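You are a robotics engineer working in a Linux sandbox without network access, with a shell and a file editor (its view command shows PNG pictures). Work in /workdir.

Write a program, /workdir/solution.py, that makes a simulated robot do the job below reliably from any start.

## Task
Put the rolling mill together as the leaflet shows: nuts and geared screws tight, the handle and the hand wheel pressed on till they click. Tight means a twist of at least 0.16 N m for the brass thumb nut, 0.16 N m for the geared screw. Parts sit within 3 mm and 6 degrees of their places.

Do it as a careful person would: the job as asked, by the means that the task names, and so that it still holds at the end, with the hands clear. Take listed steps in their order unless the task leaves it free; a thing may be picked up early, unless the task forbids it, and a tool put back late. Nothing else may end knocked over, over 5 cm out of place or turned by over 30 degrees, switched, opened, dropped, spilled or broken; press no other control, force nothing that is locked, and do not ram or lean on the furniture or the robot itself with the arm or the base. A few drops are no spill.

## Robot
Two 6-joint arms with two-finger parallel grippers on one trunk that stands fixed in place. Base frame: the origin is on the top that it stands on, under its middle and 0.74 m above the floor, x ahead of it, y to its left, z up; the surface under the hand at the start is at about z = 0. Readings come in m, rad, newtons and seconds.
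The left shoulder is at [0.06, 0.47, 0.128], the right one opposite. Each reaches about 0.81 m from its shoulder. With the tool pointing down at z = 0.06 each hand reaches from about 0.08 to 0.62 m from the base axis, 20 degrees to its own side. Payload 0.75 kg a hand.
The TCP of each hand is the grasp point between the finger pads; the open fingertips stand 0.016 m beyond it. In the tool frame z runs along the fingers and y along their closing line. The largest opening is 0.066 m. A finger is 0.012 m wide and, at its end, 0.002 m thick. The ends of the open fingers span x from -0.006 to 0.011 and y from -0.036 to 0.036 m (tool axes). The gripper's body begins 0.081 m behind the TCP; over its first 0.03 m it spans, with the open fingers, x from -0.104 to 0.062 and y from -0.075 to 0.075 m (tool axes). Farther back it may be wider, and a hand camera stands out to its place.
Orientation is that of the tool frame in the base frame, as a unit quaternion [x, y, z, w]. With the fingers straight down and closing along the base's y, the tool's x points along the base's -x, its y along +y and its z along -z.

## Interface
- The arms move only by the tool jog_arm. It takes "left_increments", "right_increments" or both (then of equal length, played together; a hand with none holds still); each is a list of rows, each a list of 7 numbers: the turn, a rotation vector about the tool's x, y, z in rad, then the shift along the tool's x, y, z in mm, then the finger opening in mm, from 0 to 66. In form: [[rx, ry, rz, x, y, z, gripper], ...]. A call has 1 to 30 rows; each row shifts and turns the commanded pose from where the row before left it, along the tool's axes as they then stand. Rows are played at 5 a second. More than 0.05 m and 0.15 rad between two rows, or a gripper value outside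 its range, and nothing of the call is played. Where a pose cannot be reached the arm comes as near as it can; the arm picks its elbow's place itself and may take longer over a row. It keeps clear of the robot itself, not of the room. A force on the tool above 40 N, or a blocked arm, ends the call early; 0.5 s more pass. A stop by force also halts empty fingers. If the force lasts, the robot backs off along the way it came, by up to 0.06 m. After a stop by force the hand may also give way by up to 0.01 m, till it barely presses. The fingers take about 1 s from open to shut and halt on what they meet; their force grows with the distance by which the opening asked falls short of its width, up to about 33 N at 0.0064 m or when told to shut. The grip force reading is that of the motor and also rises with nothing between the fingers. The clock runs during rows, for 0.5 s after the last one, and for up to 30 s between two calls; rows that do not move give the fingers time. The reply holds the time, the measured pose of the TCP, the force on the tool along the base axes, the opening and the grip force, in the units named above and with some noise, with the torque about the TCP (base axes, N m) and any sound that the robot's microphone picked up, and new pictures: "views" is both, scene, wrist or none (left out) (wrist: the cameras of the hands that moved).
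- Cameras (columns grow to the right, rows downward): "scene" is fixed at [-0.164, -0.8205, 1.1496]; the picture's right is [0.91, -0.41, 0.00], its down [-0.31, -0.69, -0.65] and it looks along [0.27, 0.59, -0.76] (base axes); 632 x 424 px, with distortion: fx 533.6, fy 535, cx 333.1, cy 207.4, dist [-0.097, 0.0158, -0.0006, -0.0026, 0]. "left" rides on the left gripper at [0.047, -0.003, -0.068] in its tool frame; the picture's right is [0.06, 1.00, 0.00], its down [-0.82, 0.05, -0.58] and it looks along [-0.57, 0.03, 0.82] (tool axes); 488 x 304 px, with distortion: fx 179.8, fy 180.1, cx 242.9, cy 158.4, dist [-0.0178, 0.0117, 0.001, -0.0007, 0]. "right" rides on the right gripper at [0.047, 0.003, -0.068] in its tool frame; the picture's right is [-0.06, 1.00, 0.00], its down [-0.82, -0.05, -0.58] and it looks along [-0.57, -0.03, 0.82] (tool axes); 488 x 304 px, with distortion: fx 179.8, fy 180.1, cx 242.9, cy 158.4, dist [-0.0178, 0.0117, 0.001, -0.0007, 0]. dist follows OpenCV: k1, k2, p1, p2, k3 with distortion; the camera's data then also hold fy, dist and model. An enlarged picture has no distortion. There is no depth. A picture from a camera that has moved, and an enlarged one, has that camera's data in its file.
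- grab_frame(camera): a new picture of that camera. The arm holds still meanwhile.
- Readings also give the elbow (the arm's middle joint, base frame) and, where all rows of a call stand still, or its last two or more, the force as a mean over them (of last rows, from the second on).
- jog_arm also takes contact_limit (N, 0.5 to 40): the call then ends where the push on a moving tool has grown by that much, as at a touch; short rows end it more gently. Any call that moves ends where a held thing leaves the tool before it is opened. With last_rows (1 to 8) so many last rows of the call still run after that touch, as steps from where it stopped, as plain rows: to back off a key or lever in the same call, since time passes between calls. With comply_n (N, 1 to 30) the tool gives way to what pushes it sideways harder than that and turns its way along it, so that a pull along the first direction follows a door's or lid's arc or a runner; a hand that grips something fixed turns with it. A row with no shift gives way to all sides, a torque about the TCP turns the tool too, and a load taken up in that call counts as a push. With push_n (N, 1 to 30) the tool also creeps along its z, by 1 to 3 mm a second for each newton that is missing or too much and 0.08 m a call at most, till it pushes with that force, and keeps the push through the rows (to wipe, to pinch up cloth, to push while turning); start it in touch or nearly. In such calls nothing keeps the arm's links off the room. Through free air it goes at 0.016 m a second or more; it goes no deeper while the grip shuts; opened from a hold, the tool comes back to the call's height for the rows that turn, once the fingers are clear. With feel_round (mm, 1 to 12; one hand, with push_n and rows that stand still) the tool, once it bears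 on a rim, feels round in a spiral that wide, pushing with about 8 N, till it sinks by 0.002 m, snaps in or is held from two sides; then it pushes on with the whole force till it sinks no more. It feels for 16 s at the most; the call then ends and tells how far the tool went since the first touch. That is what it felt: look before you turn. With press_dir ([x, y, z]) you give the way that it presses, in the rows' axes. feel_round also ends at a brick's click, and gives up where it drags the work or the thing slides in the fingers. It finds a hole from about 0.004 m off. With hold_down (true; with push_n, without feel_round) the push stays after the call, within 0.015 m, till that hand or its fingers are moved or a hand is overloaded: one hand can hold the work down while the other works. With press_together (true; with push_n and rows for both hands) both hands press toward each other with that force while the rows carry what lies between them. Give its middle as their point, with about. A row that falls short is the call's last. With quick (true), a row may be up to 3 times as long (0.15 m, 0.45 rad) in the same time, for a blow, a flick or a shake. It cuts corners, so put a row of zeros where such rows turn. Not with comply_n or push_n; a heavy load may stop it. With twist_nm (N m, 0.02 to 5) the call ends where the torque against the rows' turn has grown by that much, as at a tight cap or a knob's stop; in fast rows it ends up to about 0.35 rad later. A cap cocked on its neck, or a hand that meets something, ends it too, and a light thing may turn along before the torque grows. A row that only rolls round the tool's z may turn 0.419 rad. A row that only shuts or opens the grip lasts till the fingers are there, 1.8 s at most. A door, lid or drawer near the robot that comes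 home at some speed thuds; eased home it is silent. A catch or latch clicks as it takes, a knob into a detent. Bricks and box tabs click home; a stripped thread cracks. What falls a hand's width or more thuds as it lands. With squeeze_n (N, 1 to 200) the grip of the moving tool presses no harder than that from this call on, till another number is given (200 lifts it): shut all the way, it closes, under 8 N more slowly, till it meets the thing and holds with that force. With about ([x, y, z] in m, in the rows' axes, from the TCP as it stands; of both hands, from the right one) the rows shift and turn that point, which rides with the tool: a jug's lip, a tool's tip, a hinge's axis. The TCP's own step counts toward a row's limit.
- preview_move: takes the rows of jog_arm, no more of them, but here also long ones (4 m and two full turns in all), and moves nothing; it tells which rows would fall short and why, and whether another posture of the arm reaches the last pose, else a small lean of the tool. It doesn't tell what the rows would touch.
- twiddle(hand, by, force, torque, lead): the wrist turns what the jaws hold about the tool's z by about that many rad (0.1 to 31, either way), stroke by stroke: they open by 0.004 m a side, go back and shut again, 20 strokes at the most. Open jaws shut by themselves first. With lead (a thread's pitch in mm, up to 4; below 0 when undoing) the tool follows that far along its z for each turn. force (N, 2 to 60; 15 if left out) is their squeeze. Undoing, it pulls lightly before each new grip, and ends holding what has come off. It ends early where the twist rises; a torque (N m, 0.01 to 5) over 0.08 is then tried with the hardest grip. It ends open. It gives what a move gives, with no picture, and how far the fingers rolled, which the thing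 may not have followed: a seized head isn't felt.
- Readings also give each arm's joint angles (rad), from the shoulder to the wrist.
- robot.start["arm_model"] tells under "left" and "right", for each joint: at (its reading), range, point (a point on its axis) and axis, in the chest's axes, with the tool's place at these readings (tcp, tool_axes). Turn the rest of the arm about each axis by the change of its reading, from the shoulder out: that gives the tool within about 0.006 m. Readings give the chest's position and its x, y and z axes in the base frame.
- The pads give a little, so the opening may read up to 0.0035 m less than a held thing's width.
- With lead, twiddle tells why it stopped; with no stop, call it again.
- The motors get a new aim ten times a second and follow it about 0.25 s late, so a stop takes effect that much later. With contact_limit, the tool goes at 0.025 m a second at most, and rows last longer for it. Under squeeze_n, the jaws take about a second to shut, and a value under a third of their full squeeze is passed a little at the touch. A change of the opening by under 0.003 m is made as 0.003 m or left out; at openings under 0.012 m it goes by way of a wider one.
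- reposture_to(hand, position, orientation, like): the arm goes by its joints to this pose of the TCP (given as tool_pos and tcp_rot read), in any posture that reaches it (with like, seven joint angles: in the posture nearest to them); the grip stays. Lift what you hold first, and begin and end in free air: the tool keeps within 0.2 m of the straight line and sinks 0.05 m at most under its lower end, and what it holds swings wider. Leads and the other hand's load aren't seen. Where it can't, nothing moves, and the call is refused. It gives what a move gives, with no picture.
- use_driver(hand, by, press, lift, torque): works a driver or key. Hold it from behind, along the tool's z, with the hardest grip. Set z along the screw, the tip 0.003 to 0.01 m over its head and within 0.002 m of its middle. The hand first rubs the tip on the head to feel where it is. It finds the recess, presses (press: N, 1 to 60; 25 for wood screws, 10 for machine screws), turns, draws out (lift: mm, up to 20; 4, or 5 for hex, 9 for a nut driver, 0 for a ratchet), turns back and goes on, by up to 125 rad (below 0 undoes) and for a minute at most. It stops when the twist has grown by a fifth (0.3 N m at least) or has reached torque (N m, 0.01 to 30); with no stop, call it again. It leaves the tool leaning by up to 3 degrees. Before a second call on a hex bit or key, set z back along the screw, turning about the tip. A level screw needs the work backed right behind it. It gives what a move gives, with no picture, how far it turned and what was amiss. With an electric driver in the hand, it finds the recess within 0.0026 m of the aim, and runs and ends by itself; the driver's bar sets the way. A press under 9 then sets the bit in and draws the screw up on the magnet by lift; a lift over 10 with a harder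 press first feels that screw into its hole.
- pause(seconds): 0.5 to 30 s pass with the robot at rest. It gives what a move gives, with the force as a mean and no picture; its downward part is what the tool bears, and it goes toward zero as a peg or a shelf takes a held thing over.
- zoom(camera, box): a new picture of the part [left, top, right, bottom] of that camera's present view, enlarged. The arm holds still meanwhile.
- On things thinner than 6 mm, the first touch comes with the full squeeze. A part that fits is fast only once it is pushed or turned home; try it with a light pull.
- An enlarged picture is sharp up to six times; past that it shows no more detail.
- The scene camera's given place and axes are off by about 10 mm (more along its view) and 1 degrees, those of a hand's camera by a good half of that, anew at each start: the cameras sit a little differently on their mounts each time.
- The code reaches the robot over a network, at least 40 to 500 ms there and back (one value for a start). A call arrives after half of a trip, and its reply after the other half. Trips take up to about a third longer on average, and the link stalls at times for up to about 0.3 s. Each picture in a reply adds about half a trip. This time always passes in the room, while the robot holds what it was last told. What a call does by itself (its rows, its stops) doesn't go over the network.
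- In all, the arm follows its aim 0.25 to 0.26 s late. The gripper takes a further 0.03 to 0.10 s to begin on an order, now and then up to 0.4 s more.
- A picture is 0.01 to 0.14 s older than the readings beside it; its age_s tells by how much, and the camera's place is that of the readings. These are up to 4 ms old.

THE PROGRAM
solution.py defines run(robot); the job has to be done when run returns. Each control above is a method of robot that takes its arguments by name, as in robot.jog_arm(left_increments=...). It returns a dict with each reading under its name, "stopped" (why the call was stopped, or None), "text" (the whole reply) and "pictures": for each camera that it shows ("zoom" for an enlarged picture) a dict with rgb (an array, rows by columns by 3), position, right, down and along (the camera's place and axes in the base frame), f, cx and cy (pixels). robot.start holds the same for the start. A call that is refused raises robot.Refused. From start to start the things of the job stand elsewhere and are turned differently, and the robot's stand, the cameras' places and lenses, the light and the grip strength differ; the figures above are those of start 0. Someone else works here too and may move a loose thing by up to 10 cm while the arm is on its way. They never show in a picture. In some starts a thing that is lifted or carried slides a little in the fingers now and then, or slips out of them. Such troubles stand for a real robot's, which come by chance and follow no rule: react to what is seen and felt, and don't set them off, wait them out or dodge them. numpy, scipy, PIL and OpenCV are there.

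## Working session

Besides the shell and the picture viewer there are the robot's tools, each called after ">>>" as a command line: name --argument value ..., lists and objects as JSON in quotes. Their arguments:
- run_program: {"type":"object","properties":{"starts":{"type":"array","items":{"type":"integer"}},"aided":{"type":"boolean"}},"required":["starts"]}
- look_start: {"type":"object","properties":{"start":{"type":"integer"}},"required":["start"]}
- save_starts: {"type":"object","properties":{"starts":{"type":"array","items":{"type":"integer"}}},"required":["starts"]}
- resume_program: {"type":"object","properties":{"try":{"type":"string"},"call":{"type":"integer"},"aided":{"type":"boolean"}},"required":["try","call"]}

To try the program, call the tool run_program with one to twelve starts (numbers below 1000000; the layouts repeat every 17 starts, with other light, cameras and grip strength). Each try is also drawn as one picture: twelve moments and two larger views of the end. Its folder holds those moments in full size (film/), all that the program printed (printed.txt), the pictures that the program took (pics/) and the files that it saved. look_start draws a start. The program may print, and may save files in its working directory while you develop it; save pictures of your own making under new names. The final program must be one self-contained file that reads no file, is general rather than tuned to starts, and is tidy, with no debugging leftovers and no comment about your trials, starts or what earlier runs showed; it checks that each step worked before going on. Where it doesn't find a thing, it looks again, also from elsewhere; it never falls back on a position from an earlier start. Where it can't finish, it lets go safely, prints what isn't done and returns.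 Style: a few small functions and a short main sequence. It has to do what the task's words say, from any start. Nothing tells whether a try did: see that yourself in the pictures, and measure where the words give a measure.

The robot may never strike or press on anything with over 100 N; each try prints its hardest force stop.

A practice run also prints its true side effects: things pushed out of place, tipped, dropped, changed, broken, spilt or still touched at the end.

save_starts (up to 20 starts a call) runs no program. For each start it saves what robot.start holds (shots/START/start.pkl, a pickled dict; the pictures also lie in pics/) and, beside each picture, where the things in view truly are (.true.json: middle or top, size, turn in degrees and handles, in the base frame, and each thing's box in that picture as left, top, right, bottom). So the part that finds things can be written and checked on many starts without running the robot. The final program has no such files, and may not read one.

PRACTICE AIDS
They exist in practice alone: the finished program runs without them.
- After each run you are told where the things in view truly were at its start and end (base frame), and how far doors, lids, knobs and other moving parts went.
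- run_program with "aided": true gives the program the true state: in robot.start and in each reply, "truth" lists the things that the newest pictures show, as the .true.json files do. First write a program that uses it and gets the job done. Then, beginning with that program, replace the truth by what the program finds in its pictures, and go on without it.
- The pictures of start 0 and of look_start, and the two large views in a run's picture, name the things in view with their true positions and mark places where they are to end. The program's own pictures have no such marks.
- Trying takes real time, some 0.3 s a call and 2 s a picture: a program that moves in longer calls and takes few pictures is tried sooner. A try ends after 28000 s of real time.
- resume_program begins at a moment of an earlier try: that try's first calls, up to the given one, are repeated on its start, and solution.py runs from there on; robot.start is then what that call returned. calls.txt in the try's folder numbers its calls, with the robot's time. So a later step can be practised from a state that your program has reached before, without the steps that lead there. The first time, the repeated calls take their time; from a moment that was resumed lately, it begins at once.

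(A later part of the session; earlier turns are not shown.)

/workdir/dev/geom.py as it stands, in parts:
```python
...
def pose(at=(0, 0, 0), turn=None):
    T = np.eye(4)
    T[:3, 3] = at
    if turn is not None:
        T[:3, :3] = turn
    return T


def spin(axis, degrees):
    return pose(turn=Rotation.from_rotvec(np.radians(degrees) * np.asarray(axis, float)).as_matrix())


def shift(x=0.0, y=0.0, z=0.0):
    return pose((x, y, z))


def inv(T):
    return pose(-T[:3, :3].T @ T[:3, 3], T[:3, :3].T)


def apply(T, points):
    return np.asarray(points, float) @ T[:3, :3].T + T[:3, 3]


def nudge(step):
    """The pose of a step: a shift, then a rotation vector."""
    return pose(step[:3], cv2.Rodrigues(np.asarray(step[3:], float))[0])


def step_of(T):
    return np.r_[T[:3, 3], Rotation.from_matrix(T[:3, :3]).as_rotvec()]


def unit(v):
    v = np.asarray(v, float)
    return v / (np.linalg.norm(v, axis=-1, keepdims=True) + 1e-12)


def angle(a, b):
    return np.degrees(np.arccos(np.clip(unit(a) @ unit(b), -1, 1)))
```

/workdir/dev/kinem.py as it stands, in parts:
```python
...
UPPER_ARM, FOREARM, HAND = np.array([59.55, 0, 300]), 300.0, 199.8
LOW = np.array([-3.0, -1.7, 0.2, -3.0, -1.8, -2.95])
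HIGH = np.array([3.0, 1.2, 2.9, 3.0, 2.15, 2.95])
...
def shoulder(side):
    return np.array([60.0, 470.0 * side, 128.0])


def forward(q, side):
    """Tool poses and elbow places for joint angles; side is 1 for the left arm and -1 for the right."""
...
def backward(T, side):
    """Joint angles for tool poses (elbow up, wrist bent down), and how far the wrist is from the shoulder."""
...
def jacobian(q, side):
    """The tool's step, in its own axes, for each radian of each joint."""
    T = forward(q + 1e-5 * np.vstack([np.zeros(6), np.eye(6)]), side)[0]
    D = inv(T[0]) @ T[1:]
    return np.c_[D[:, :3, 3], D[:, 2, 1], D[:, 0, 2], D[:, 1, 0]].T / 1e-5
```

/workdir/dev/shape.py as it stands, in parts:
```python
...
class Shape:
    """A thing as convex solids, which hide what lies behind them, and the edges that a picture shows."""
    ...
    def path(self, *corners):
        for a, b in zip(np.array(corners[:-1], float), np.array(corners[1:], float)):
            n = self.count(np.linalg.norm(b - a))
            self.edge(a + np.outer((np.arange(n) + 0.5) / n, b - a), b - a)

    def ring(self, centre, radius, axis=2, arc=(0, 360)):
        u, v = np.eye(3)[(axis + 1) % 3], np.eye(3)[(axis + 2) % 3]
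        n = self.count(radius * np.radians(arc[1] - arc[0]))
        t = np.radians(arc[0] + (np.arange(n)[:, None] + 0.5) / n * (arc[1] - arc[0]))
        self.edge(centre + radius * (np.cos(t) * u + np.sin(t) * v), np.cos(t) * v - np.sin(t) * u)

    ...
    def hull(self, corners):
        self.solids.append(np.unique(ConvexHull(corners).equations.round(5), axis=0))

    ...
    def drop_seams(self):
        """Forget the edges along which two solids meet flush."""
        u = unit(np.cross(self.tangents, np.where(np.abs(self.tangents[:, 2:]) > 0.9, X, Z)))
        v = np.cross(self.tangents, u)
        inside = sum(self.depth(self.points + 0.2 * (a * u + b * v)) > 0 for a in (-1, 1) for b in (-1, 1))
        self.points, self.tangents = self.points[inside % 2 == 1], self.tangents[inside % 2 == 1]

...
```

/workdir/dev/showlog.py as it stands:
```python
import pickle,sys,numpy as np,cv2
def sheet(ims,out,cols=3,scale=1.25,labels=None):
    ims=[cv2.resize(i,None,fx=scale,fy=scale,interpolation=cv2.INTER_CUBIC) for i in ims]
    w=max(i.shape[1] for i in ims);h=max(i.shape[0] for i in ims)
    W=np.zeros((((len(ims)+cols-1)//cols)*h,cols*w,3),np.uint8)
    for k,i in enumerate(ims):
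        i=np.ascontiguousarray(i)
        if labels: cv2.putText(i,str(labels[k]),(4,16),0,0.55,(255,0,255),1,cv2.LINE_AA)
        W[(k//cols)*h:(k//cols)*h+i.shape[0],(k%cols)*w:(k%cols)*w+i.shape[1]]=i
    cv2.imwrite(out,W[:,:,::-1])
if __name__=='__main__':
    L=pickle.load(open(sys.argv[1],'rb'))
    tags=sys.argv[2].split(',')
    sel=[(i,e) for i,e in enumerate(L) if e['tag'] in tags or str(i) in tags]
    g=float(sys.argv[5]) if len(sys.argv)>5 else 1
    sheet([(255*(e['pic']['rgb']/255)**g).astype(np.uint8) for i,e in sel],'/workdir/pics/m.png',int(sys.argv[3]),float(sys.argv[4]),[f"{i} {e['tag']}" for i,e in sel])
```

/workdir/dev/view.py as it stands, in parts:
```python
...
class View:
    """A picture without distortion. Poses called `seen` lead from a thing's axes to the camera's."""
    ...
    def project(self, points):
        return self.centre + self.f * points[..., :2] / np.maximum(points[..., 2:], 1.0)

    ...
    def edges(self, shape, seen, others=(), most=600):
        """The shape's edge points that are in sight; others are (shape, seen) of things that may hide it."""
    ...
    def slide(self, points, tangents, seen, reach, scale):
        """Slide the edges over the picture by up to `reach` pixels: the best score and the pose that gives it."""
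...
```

View /workdir/pics/m.png

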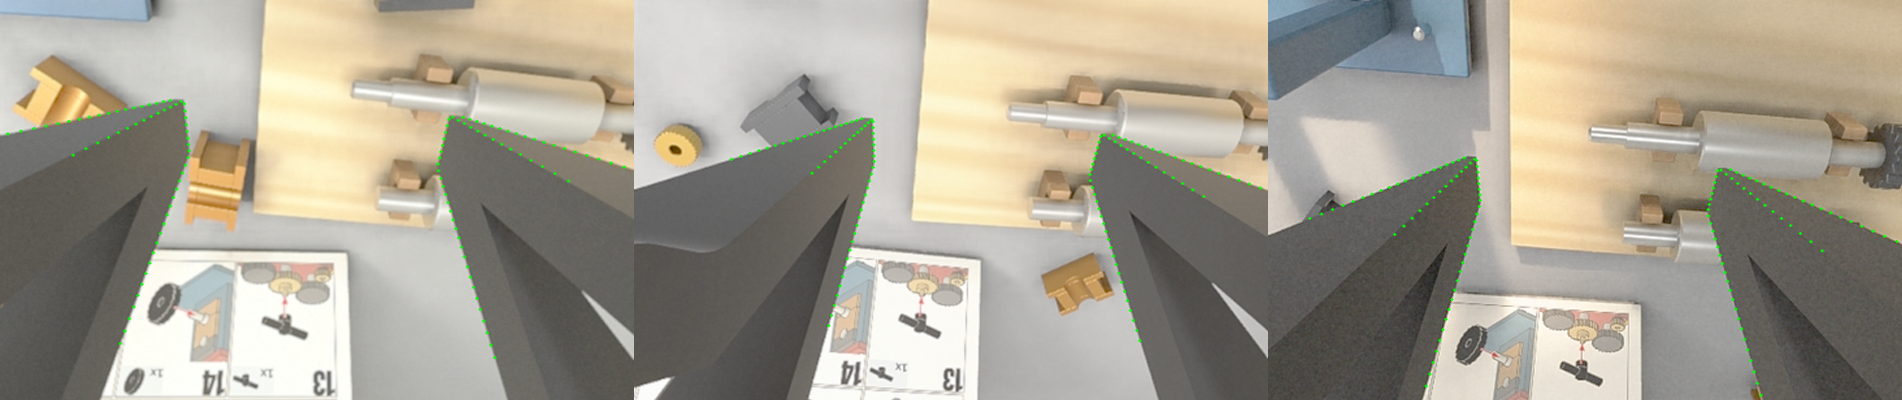

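```bash
cd /workdir/dev
cat > parts.py <<'EOF'
# ---------------------------------------------------------------- the parts, each in the mill's axes with its foot at z = 0

def cog(shape, teeth, root, tip, span, axis=2):
    shape.rod(root, span, axis, edges=False)
    t = (np.arange(teeth)[:, None] + [-0.38, -0.13, 0.13, 0.38]).ravel() * 2 * np.pi / teeth
    r = np.tile([root, tip, tip, root], teeth)
    for level in span:
        corners = np.roll(np.c_[r * np.cos(t), r * np.sin(t), np.full(len(t), level)], axis + 1, axis=1)
        shape.path(*corners, corners[0])


def frame_shape():
    s = Shape(2.0)
    s.box((-94.7, 94.7), (-54.7, 54.7), (5.3, 13))
    for a in (-1, 1):
        s.box((a * 39.6, a * 56.4), (-17.4, 17.4), (13, 32.3))
        s.box((a * 39.6, a * 56.4), (17.4, 34.6), (13, 116.5))
        s.box((a * 39.6, a * 56.4), (-17.4, -34.6), (13, 116.5))
        s.box((a * 8.9, a * 12.4), (-54.6, -29.8), (13, 26.6))
        s.box((-8.9, 8.9), (a * 8.9 - 42.2, a * 12.4 - 42.2), (13, 26.6))
    s.drop_seams()
    for a in (-1, 1):
        s.rod(2.95, (116.5, 145), at=(a * 48, a * 26, 0))
        s.rod(2.9, (116.5, 131), at=(a * 48, -a * 26, 0))
        s.rod(2.6, (13, 25.8), at=(-75, a * 31.2, 0))
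    return s


def block_shape(height, groove_below, groove_above):
    s = Shape()
    s.box((-14.6, 14.6), (-16.4, 16.4), (7.6 * groove_below, height - 7.6 * groove_above), edges=False)
    for a in (-1, 1):
        s.box((-14.6, 14.6), (a * 7.6, a * 16.4), (0, height), edges=False)
        half = [(-14.6, 22), (-9.65, 22), (-9.65, 16.4), (9.65, 16.4), (9.65, 22), (14.6, 22)]
        for z, groove, arc in ((0, groove_below, (0, 180)), (height, groove_above, (180, 360))):
            s.path(*[(x, a * y, z) for x, y in [(-14.6, 7.6 * groove), *half, (14.6, 7.6 * groove)]])
            if groove:
                s.path((-14.6, a * 7.6, z), (14.6, a * 7.6, z))
                s.ring(np.array([a * 14.6, 0, z]), 7.6, 0, arc)
        for x, y in half:
            s.path((x, a * y, 0), (x, a * y, height))
        for b in (-1, 1):
            s.box((b * 9.65, b * 14.6), (a * 7.6, a * 22), (0, height), edges=False)
    return s


def roller_shape(plain):
    s = Shape()
    for radius, span in [(16, (-32, 32)), (7, (-65.5, -32)), (16.5, (-76.5, -65.5))]:
        s.rod(radius, span, 0)
    for radius, span in [(7, (32, 71)), (5, (71, 89.5))] if plain else [(7, (32, 64))]:
        s.rod(radius, span, 0)
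    return s


def guard_shape():
    s = Shape(2.0)
    s.box((-9.5, -7), (-22, 22), (0, 97))
    s.box((-7, 9.5), (-19.5, 19.5), (94.5, 97))
    for a in (-1, 1):
        s.box((-7, 9.5), (a * 19.5, a * 22), (0, 97))
        s.box((-9.5, 9.5), (a * 22, a * 40), (0, 2))
    s.drop_seams()
    for a in (-1, 1):
        s.ring(np.array([0, a * 31.2, 2]), 3.8)
    return s


def table_shape():
    s = Shape()
    s.box((-8, 8), (-8, 8), (0, 55))
    s.box((-26.8, 26.8), (-22, 22), (55, 59))
    for a in (-1, 1):
        s.box((a * 24, a * 26.8), (-22, 22), (59, 66))
    s.drop_seams()
    return s


def bridge_shape():
    s = Shape(2.0)
    s.box((-62, 62), (-37, 37), (0, 10))
    s.rod(7, (10, 32))
    s.rod(4, (32, 41))
    for a in (-1, 1):
        for y, radius in ((-26, 3.6), (0, 5), (26, 3.6)):
            s.ring(np.array([a * 48, y, 10]), radius)
    return s


def round_shape(rods, holes=(), teeth=None, axis=2):
    s = Shape(1.0)
    for radius, span in rods:
        s.rod(radius, span, axis)
    for radius, level in holes:
        s.ring(np.eye(3)[axis] * level, radius, axis)
    if teeth:
        cog(s, *teeth, axis)
    return s


def handle_shape():
    s = round_shape([(8, (0, 22))], [(4, 0)])
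    for a in (-1, 1):
        s.rod(5.5, (a * 8, a * 35), 0, at=(0, 0, 16))
    return s


def finger_shape(opening, edges=True):
    """Both fingers in the tool's axes, with the edges that the hand's camera sees against the background."""
    s = Shape(1.0)
    for a in (-1, 1):
        def corner(h, near, outer):
            y = opening / 2 + (1.64 + 0.451 * min(h, 50) if outer else 0.1 * h - 0.08)
            return np.array([9.0 + 0.2 * h if near else -0.93 - 0.356 * h, a * y, 16 - h])
        s.hull([corner(h, near, outer) for h in (0, 50, 66) for near in (0, 1) for outer in (0, 1)])
        if edges:
            s.path(corner(34, 0, 0), corner(0, 0, 0), corner(0, 1, 0))
            s.path(corner(0, 1, 1), corner(30, 1, 1))
    return s


EOF
cat > arm.py <<'EOF'
# ---------------------------------------------------------------- moving an arm

MOUNTS = {1: nudge(np.r_[47, -3, -68, np.radians([-28.05, -26.41, 83.61])]),
          -1: nudge(np.r_[47, 3, -68, np.radians([-26.82, -28.51, 90.24])])}
DOWN = pose(turn=np.diag([-1.0, 1.0, -1.0]))
STRETCH, OPEN = 597.0, 66.0


class Arm:
    """One arm. `q` are the joint readings; `errors` are its joint offsets and the step that its camera is off by."""

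    def __init__(self, robot, name):
        self.robot, self.name, self.side = robot, name, 1 if name == 'left' else -1
        self.errors, self.opening, self.held = np.zeros(12), OPEN, None
        self.band, self.slack = np.array([2.5, 6, 6, 4, 6, 5]) / 1000, np.zeros(6)
        self.note(robot.start)

    def note(self, reply):
        """Take in the readings of a reply; the tool's pose is read more finely than the joints are."""
        get = lambda key: np.array(reply[f'{self.name}_{key}'], float)
        q = get('joint angles')[[0, 1, 3, 4, 5, 6]]
        read = pose(1000 * get('tool_pos'), Rotation.from_quat(get('tcp_rot')).as_matrix())
        weight = np.array([12, 12, 12, 1500, 1500, 1500.0])
        J = weight[:, None] * jacobian(q, self.side)
        self.q = q + np.linalg.solve(J.T @ J + 1000 ** 2 * np.eye(6), J.T @ (weight * step_of(inv(forward(q, self.side)[0]) @ read)))
        self.force, self.width, self.reply = get('ft_force'), 1000 * float(get('grip_width')), reply
        return reply

    @property
    def tool(self):
        return forward(self.q + self.errors[:6], self.side)[0]

    @property
    def mount(self):
        return MOUNTS[self.side] @ nudge(self.errors[6:])

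    @property
    def camera(self):
        return self.tool @ self.mount

    def joints(self, T):
        return backward(T, self.side)[0] - self.errors[:6]

    def reaches(self, T):
        """Whether the arm can take these poses, clear of its limits and without leaning far out backwards."""
        q, far = backward(T, self.side)
        q = q - self.errors[:6]
        behind = -300 * np.sin(q[..., 1])
        return ((q > LOW) & (q < HIGH)).all(-1) & (far < STRETCH) & (q[..., 4] > 0.25) & (np.abs(q[..., 0]) < 2.0) & \
            (np.abs(q[..., 3]) < 2.0) & (behind * np.sin(q[..., 0]) * self.side < 115) & (behind < 200)

    def eased(self, T):
        """The pose, leaned about the tool point in the arm's own plane as little as it takes to reach it."""
        across = np.cross(Z, unit((T[:3, 3] - shoulder(self.side)) * [1, 1, 0]))
        leans = np.array(sorted(np.arange(-60, 61, 3), key=abs))
        poses = np.tile(T, (len(leans), 1, 1))
        poses[:, :3, :3] = Rotation.from_rotvec(np.outer(np.radians(leans), across)).as_matrix() @ T[:3, :3]
        return poses[self.reaches(poses).argmax()]

    def aim(self, q):
        """The command under which the soft joints rest at q, with their sag and their friction."""
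        out = np.hypot(*(forward(q * [1, 1, 1, 0, 0, 0], self.side)[0] @ [0, 0, -HAND, 1])[:2] - shoulder(self.side)[:2])
        return forward(q + self.slack - np.array([0, 4.2e-5 * out, 0.005, 0, 0, 0]), self.side)[0]

    def rows(self, path):
        rows, last, aim = [], self.q, self.aim(self.q)
        for q in path:
            self.slack = np.clip(self.slack + 10 * (q - last), -self.band, self.band)
            step = step_of(inv(aim) @ self.aim(q))
            parts = int(max(np.linalg.norm(step[:3]) / 48, np.linalg.norm(step[3:]) / 0.145)) + 1
            for k in range(parts):
                back = nudge(step * k / parts)[:3, :3].T
                rows.append([*step[3:] / parts, *back @ step[:3] / parts])
            last, aim = q, self.aim(q)
        return rows

    def jog(self, rows, **options):
        """Play rows of turns and shifts; gives the reason of a stop, or None."""
        rows = [[float(v) for v in row] + [float(self.opening)] for row in rows]
        for first in range(0, len(rows), 30):
            if self.note(self.robot.jog_arm(**{self.name + '_increments': rows[first:first + 30]}, **options))['stopped']:
                return self.reply['stopped']
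        return None

    def follow(self, path, rest=0, **options):
        return self.jog(self.rows(path) + [np.zeros(6)] * rest, **options)

    def line(self, goal, pace=25.0, start=None):
        """Joint angles, row by row, along a straight line that begins and ends gently."""
        start = self.tool if start is None else start
        turn = Rotation.from_matrix(start[:3, :3].T @ goal[:3, :3]).as_rotvec()
        n = int(max(np.linalg.norm(goal[:3, 3] - start[:3, 3]) / pace, np.linalg.norm(turn) / 0.1) * 1.4) + 2
        return self.joints(np.array([pose(start[:3, 3] + s * (goal[:3, 3] - start[:3, 3]), start[:3, :3] @ cv2.Rodrigues(s * turn)[0])
                                     for s in gently(n)]))

    def sweep(self, start, goal, pace=40.0):
        """Joint angles, row by row, with all joints turning evenly."""
        a, b = self.joints(start), self.joints(goal)
        n = int(max(np.abs((b - a)[:3]).max() * 450 / pace, np.abs(b - a).max() / 0.2, angle_between(start, goal) / 7.5) * 1.2) + 3
        return a + np.outer(gently(n), b - a)

    def grip(self, opening, rest=1, **options):
        self.opening = opening
        return self.jog([np.zeros(6)] * rest, **options)

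    def zoom(self, box):
        """An enlarged picture of at least the box (left, top, right, bottom) in the camera's pixels."""
        half = np.clip(max(box[2] - box[0], (box[3] - box[1]) * 488 / 304) / 2, 41, 243) * np.array([1, 304 / 488])
        middle = np.clip([(box[0] + box[2]) / 2, (box[1] + box[3]) / 2], half, [488, 304] - half)
        reply = self.robot.zoom(camera=self.name, box=[int(round(v)) for v in (*middle - half, *middle + half)])
        return View(reply['pictures']['zoom'])

    def zoom_on(self, points, margin=8):
        """An enlarged picture that holds these points, given in the camera's axes."""
        pixels = np.clip([243, 158] + 180 * points[:, :2] / np.maximum(points[:, 2:], 20), 0, [488, 304])
        return self.zoom([*pixels.min(0) - margin, *pixels.max(0) + margin])

    def fingers(self):
        """The fingers as a thing that may hide others from the camera."""
        return finger_shape(self.width, edges=False), inv(self.mount)


def gently(n):
    """n shares of a way, the last being 1, with small steps at both ends."""
    steps = np.minimum(np.minimum(np.arange(n) + 0.7, np.arange(n)[::-1] + 0.4), 2.5)
    return np.cumsum(steps) / steps.sum()


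def angle_between(A, B):
    return np.degrees(np.linalg.norm(step_of(inv(A) @ B)[3:]))


EOF
cat > calib.py <<'EOF'
# ---------------------------------------------------------------- calibration on the fingers and on the mill's frame

def spread(mm, degrees):
    """The covariance of a step; each argument is one number or three."""
    return np.diag(np.r_[np.broadcast_to(mm, 3), np.radians(np.broadcast_to(degrees, 3))] ** 2.0)


def carry(covariance, T):
    """The covariance of a step that is given in other axes, which stand at T in the present ones."""
    A = np.zeros((6, 6))
    A[:3, :3] = A[3:, 3:] = T[:3, :3]
    A[:3, 3:] = np.cross(T[:3, 3], T[:3, :3], axis=0)
    return A @ covariance @ A.T


class Calibration:
    """A Kalman filter over both arms' errors and the frame's place (x, y, heading)."""

    def __init__(self, arms):
        self.arms, self.state = arms, np.zeros(27)
        arm = np.r_[np.radians([1.5, 0.8, 0.8, 3, 2, 3.5]), 5, 5, 9, np.radians([0.6, 0.6, 0.6])]
        self.covariance = np.diag(np.r_[arm, arm, 100, 100, 1] ** 2)

    def block(self, arm):
        return slice(0, 12) if arm.side == 1 else slice(12, 24)

    @property
    def frame(self):
        return shift(*self.state[24:26]) @ spin(Z, np.degrees(self.state[26]))

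    def predict(self, arm, state, on_frame):
        """How the camera would see the frame, or else the hand."""
        errors = state[self.block(arm)]
        seen = inv(MOUNTS[arm.side] @ nudge(errors[6:]))
        if on_frame:
            seen = seen @ inv(forward(arm.q + errors[:6], arm.side)[0]) @ shift(*state[24:26]) @ spin(Z, np.degrees(state[26]))
        return seen

    def slope(self, arm, state, on_frame):
        back = inv(self.predict(arm, state, on_frame))
        D = np.array([back @ self.predict(arm, state + 1e-5 * e, on_frame) for e in np.eye(27)])
        return np.c_[D[:, :3, 3], D[:, 2, 1], D[:, 0, 2], D[:, 1, 0]].T / 1e-5

    def expect(self, arm, on_frame):
        """The pose in which the camera should see it, and the covariance of that."""
        seen, H = self.predict(arm, self.state, on_frame), self.slope(arm, self.state, on_frame)
        return seen, H @ self.covariance @ H.T + self.noise(seen, on_frame)

    def noise(self, seen, on_frame):
        return carry(spread(0.5, 0.12) if on_frame else spread(0.1, 0.03), inv(seen))

    def learn(self, arm, seen, info, on_frame):
        noise = np.linalg.inv(2 * info + 1e-6 * np.eye(6)) + self.noise(seen, on_frame)
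        state = self.state
        for _ in range(3):
            H = self.slope(arm, state, on_frame)
            gain = self.covariance @ H.T @ np.linalg.inv(H @ self.covariance @ H.T + noise)
            state = self.state + gain @ (step_of(inv(self.predict(arm, state, on_frame)) @ seen) + H @ (state - self.state))
        self.state, self.covariance = state, self.covariance - gain @ H @ self.covariance
        for each in self.arms:
            each.errors = state[self.block(each)]


def match(view, shape, poses, reach, others=(), scale=None):
    """Slide the shape over the picture from each of the poses; (score, pose) for each, the best first."""
    found = []
    for seen in poses:
        points, tangents = view.edges(shape, seen, others, most=80)
        if len(points) >= 12:
            scale = scale or max(1, int(np.ptp(view.project(apply(seen, points)), axis=0).max() / 55))
            found.append(view.slide(points, tangents, seen, reach, scale))
    return sorted(found, key=lambda each: -each[0])


def calibrate_camera(calibration, arm):
    """Find where the camera sits from pictures of the fingers at two openings."""
    for opening in (OPEN, 30.0):
        arm.grip(opening, rest=2)
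        view, fingers = arm.zoom([124, 76, 364, 226]), finger_shape(arm.width)
        fingers.solids = []
        seen, covariance = calibration.expect(arm, False)
        poses = [shift(z=z) @ seen for z in range(-24, 25, 3)] if opening == OPEN else [seen]
        fits = [view.fit(fingers, start, covariance, reaches=(12, 8, 4, 2.5), prior=seen)
                for _, start in match(view, fingers, poses, 90 if opening == OPEN else 6, scale=3)[:4]]
        seen, info, share = max(fits, key=lambda fit: fit[2])
        if share > 0.5:
            calibration.learn(arm, seen, info, False)
    arm.opening = OPEN


def look_poses(arm, point, distance, headings=range(-180, 180, 15), slopes=(0, 15, 30, 45), row=75):
    """Reachable tool poses from which the point shows above the fingers, the view leaning by one of the slopes."""
    ray = arm.mount[:3, :3] @ unit([0, (row - 158) / 180, 1])
    hand = spin(Y, np.degrees(np.arctan2(-ray[0], ray[2]))) @ pose(-arm.mount[:3, 3] - distance * ray)
    poses = np.array([pose(point) @ spin(Z, heading) @ spin(Y, -slope) @ DOWN @ hand for slope in slopes for heading in headings])
    return poses[arm.reaches(poses)]


EOF
cat > logger.py <<'EOF'
import pickle, time
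LOG = []
OUT = open('out.txt', 'w', buffering=1)
np.set_printoptions(precision=2, suppress=True, linewidth=200)
def say(*a): print(*a, file=OUT)
_zoom = Arm.zoom
def _logzoom(self, box):
    v = _zoom(self, box)
    LOG.append(dict(pic=dict(rgb=v.rgb, f=v.f, cx=v.centre[0], cy=v.centre[1]), q=self.q.copy(), errors=self.errors.copy(), side=self.side, width=self.width, camera=self.camera, tool=self.tool, tag=TAG[0], truth=self.reply.get('truth')))
    return v
Arm.zoom = _logzoom
TAG = ['']
MOVES = []
_follow = Arm.follow
def _logfollow(self, path, *a, **k):
    q0, s0 = self.q.copy(), self.slack.copy()
    r = _follow(self, path, *a, **k)
    MOVES.append(dict(side=self.side, q0=q0, s0=s0, path=np.array(path), q=self.q.copy(), s=self.slack.copy(), k=k, stop=r, f=self.force))
    if r and 'contact_limit' not in k: say('STOP', r)
    return r
Arm.follow = _logfollow
def dump(**extra):
    pickle.dump(LOG, open('log.pkl', 'wb')); pickle.dump(dict(moves=MOVES, **extra), open('extra.pkl', 'wb'))
EOF
cat > lib.py <<'EOF'
import pickle, sys, json, time, os
sys.path.insert(0,'/workdir/dev')
exec(open('/workdir/dev/devlib.py').read())
for _f in ('kinem','parts','arm','calib','world','plan'):
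    if os.path.exists(f'/workdir/dev/{_f}.py'): exec(compile(open(f'/workdir/dev/{_f}.py').read(),_f+'.py','exec'))
class FakeRobot:
    def __init__(s,n=0): s.start=pickle.load(open(f'/workdir/shots/{n}/start.pkl','rb'))
EOF
cat > t1.py <<'EOF'
from lib import *
rb=FakeRobot(); A={1:Arm(rb,'left'),-1:Arm(rb,'right')}
cover=np.zeros((66,116)); gx,gy=np.meshgrid(np.arange(66)*10,np.arange(116)*10-560,indexing='ij'); G=np.c_[gx.ravel(),gy.ravel(),np.full(gx.size,20)]
for side,ys in ((1,(150,400)),(-1,(-120,-370))):
  a=A[side]
  for y in ys:
    for x in (140,330,510):
        P=look_poses(a,(x,y,0),400,headings=(0,),slopes=(0,-10,10,-20,20,-30,30))
        if not len(P): print(side,x,y,'none'); continue
        T=P[0]; C=T@a.mount; print(side,x,y,T[:3,3],C[:3,3],a.joints(T),angle(C[:3,3]-[x,y,0],Z).round())
        p=apply(inv(C),G); u=[243,158]+180*p[:,:2]/p[:,2:]
        cover+=((abs(u[:,0]-244)<110)&(u[:,1]>12)&(u[:,1]<118)).reshape(cover.shape)
for r in cover[::-3,::-2]: print(''.join('%d'%v if v else '.' for v in r))
EOF
python3 t1.py
```

```text
1 140 150 [174.1  148.7  324.68] [140.   145.7  399.98] [1.13 0.04 1.21 0.18 1.97 1.2 ] 1.0
1 330 150 [307.21 148.7  325.67] [260.54 145.7  393.9 ] [0.91 0.25 0.91 0.   1.99 0.91] 10.0
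1 510 150 [377.2  148.7  298.23] [310.01 145.7  346.39] [ 0.91  0.2   1.12 -0.27  1.61  0.87] 30.0
1 140 400 [174.1  398.7  324.68] [140.   395.7  399.98] [ 0.44 -0.58  1.77  0.09  2.1   0.48] 1.0
1 330 400 [364.1  398.7  324.68] [330.   395.7  399.98] [0.21 0.01 1.24 0.04 2.06 0.22] 1.0
1 510 400 [487.21 398.7  325.67] [440.54 395.7  393.9 ] [0.17 0.4  0.67 0.   2.08 0.17] 10.0
-1 140 -120 [ 174.11 -118.6   324.68] [ 140.   -115.6   399.98] [1.17 0.14 1.08 0.18 1.99 1.24] 1.0
-1 330 -120 [ 307.21 -118.6   325.67] [ 260.54 -115.6   393.9 ] [0.96 0.37 0.71 0.   2.06 0.96] 10.0
-1 510 -120 [ 377.2  -118.6   298.24] [ 310.01 -115.6   346.39] [ 0.95  0.3   0.97 -0.28  1.66  0.9 ] 30.0
-1 140 -370 [ 174.11 -368.6   324.68] [ 140.   -365.6   399.98] [ 0.6  -0.53  1.75  0.11  2.07  0.64] 1.0
-1 330 -370 [ 364.11 -368.6   324.68] [ 330.   -365.6   399.98] [0.29 0.04 1.21 0.06 2.07 0.31] 1.0
-1 510 -370 [ 487.21 -368.6   325.67] [ 440.54 -365.6   393.9 ] [0.23 0.44 0.61 0.   2.1  0.23] 10.0
..........................................................
.......................1111....1111.......................
.......11111222222222111222222222221122222222221111.......
1111111111222222222221112222222222111222222222221111111111
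1111111111122222222221111222222221111122222222211111111111
1111111111112222222211111122222221111122222222211111111111
1111111111111222222211111122222211111112222222111111111111
.111111111111222222111111112222111111112222221111111111111
.11111111111112222223222333333333322233222221111112111111.
1111111111122222222221111222222222111122222222221111111111
1111111111122222222211111222222221111122222222211111111111
1111111111112222222211111122222221111122222222211111111111
1111111111112222222211111122222211111122222222111111111111
1111111111111222222211111112222211111112222221111111111111
.1111111......1112222....111111111...12222111......1111111
1111111111122222222221111222222221111222222222221111111111
1111111111122222222221111222222221111122222222211111111111
1111111111112222222211111122222221111122222222211111111111
1111111111112222222211111122222211111122222222111111111111
1111111111111222222211111122222211111112222222111111111111
.111111111111222111111111111..1111111111111221111111111111
..........................................................
```

```bash
cd /workdir; ls; ls dev; wc -l dev/*.py
```

```text
dev
montage.py
pics
runs
shots
solution.py
start0
arm.py
cal1.pkl
cal1.py
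cal2.py
calib.py
devlib.py
e1.py
e2.py
e3.py
e4.py
e5.py
e6.py
explore_lib.py
fr1.py
geom.py
head.py
kin.py
kin2.py
kinem.py
lib.py
logger.py
m_blocks.py
m_fing.py
m_frame.py
m_rest.py
measure.py
parts.py
plot.py
shape.py
showlog.py
t1.py
view.py
  132 dev/arm.py
   20 dev/cal1.py
   25 dev/cal2.py
   98 dev/calib.py
   28 dev/devlib.py
   14 dev/e1.py
   17 dev/e2.py
   33 dev/e3.py
   28 dev/e4.py
   21 dev/e5.py
   40 dev/e6.py
   68 dev/explore_lib.py
   19 dev/fr1.py
   47 dev/geom.py
    7 dev/head.py
   31 dev/kin.py
   25 dev/kin2.py
   51 dev/kinem.py
    7 dev/lib.py
   23 dev/logger.py
   21 dev/m_blocks.py
   32 dev/m_fing.py
   23 dev/m_frame.py
   55 dev/m_rest.py
   56 dev/measure.py
  121 dev/parts.py
   13 dev/plot.py
   93 dev/shape.py
   16 dev/showlog.py
   13 dev/t1.py
  106 dev/view.py
 1283 total
```

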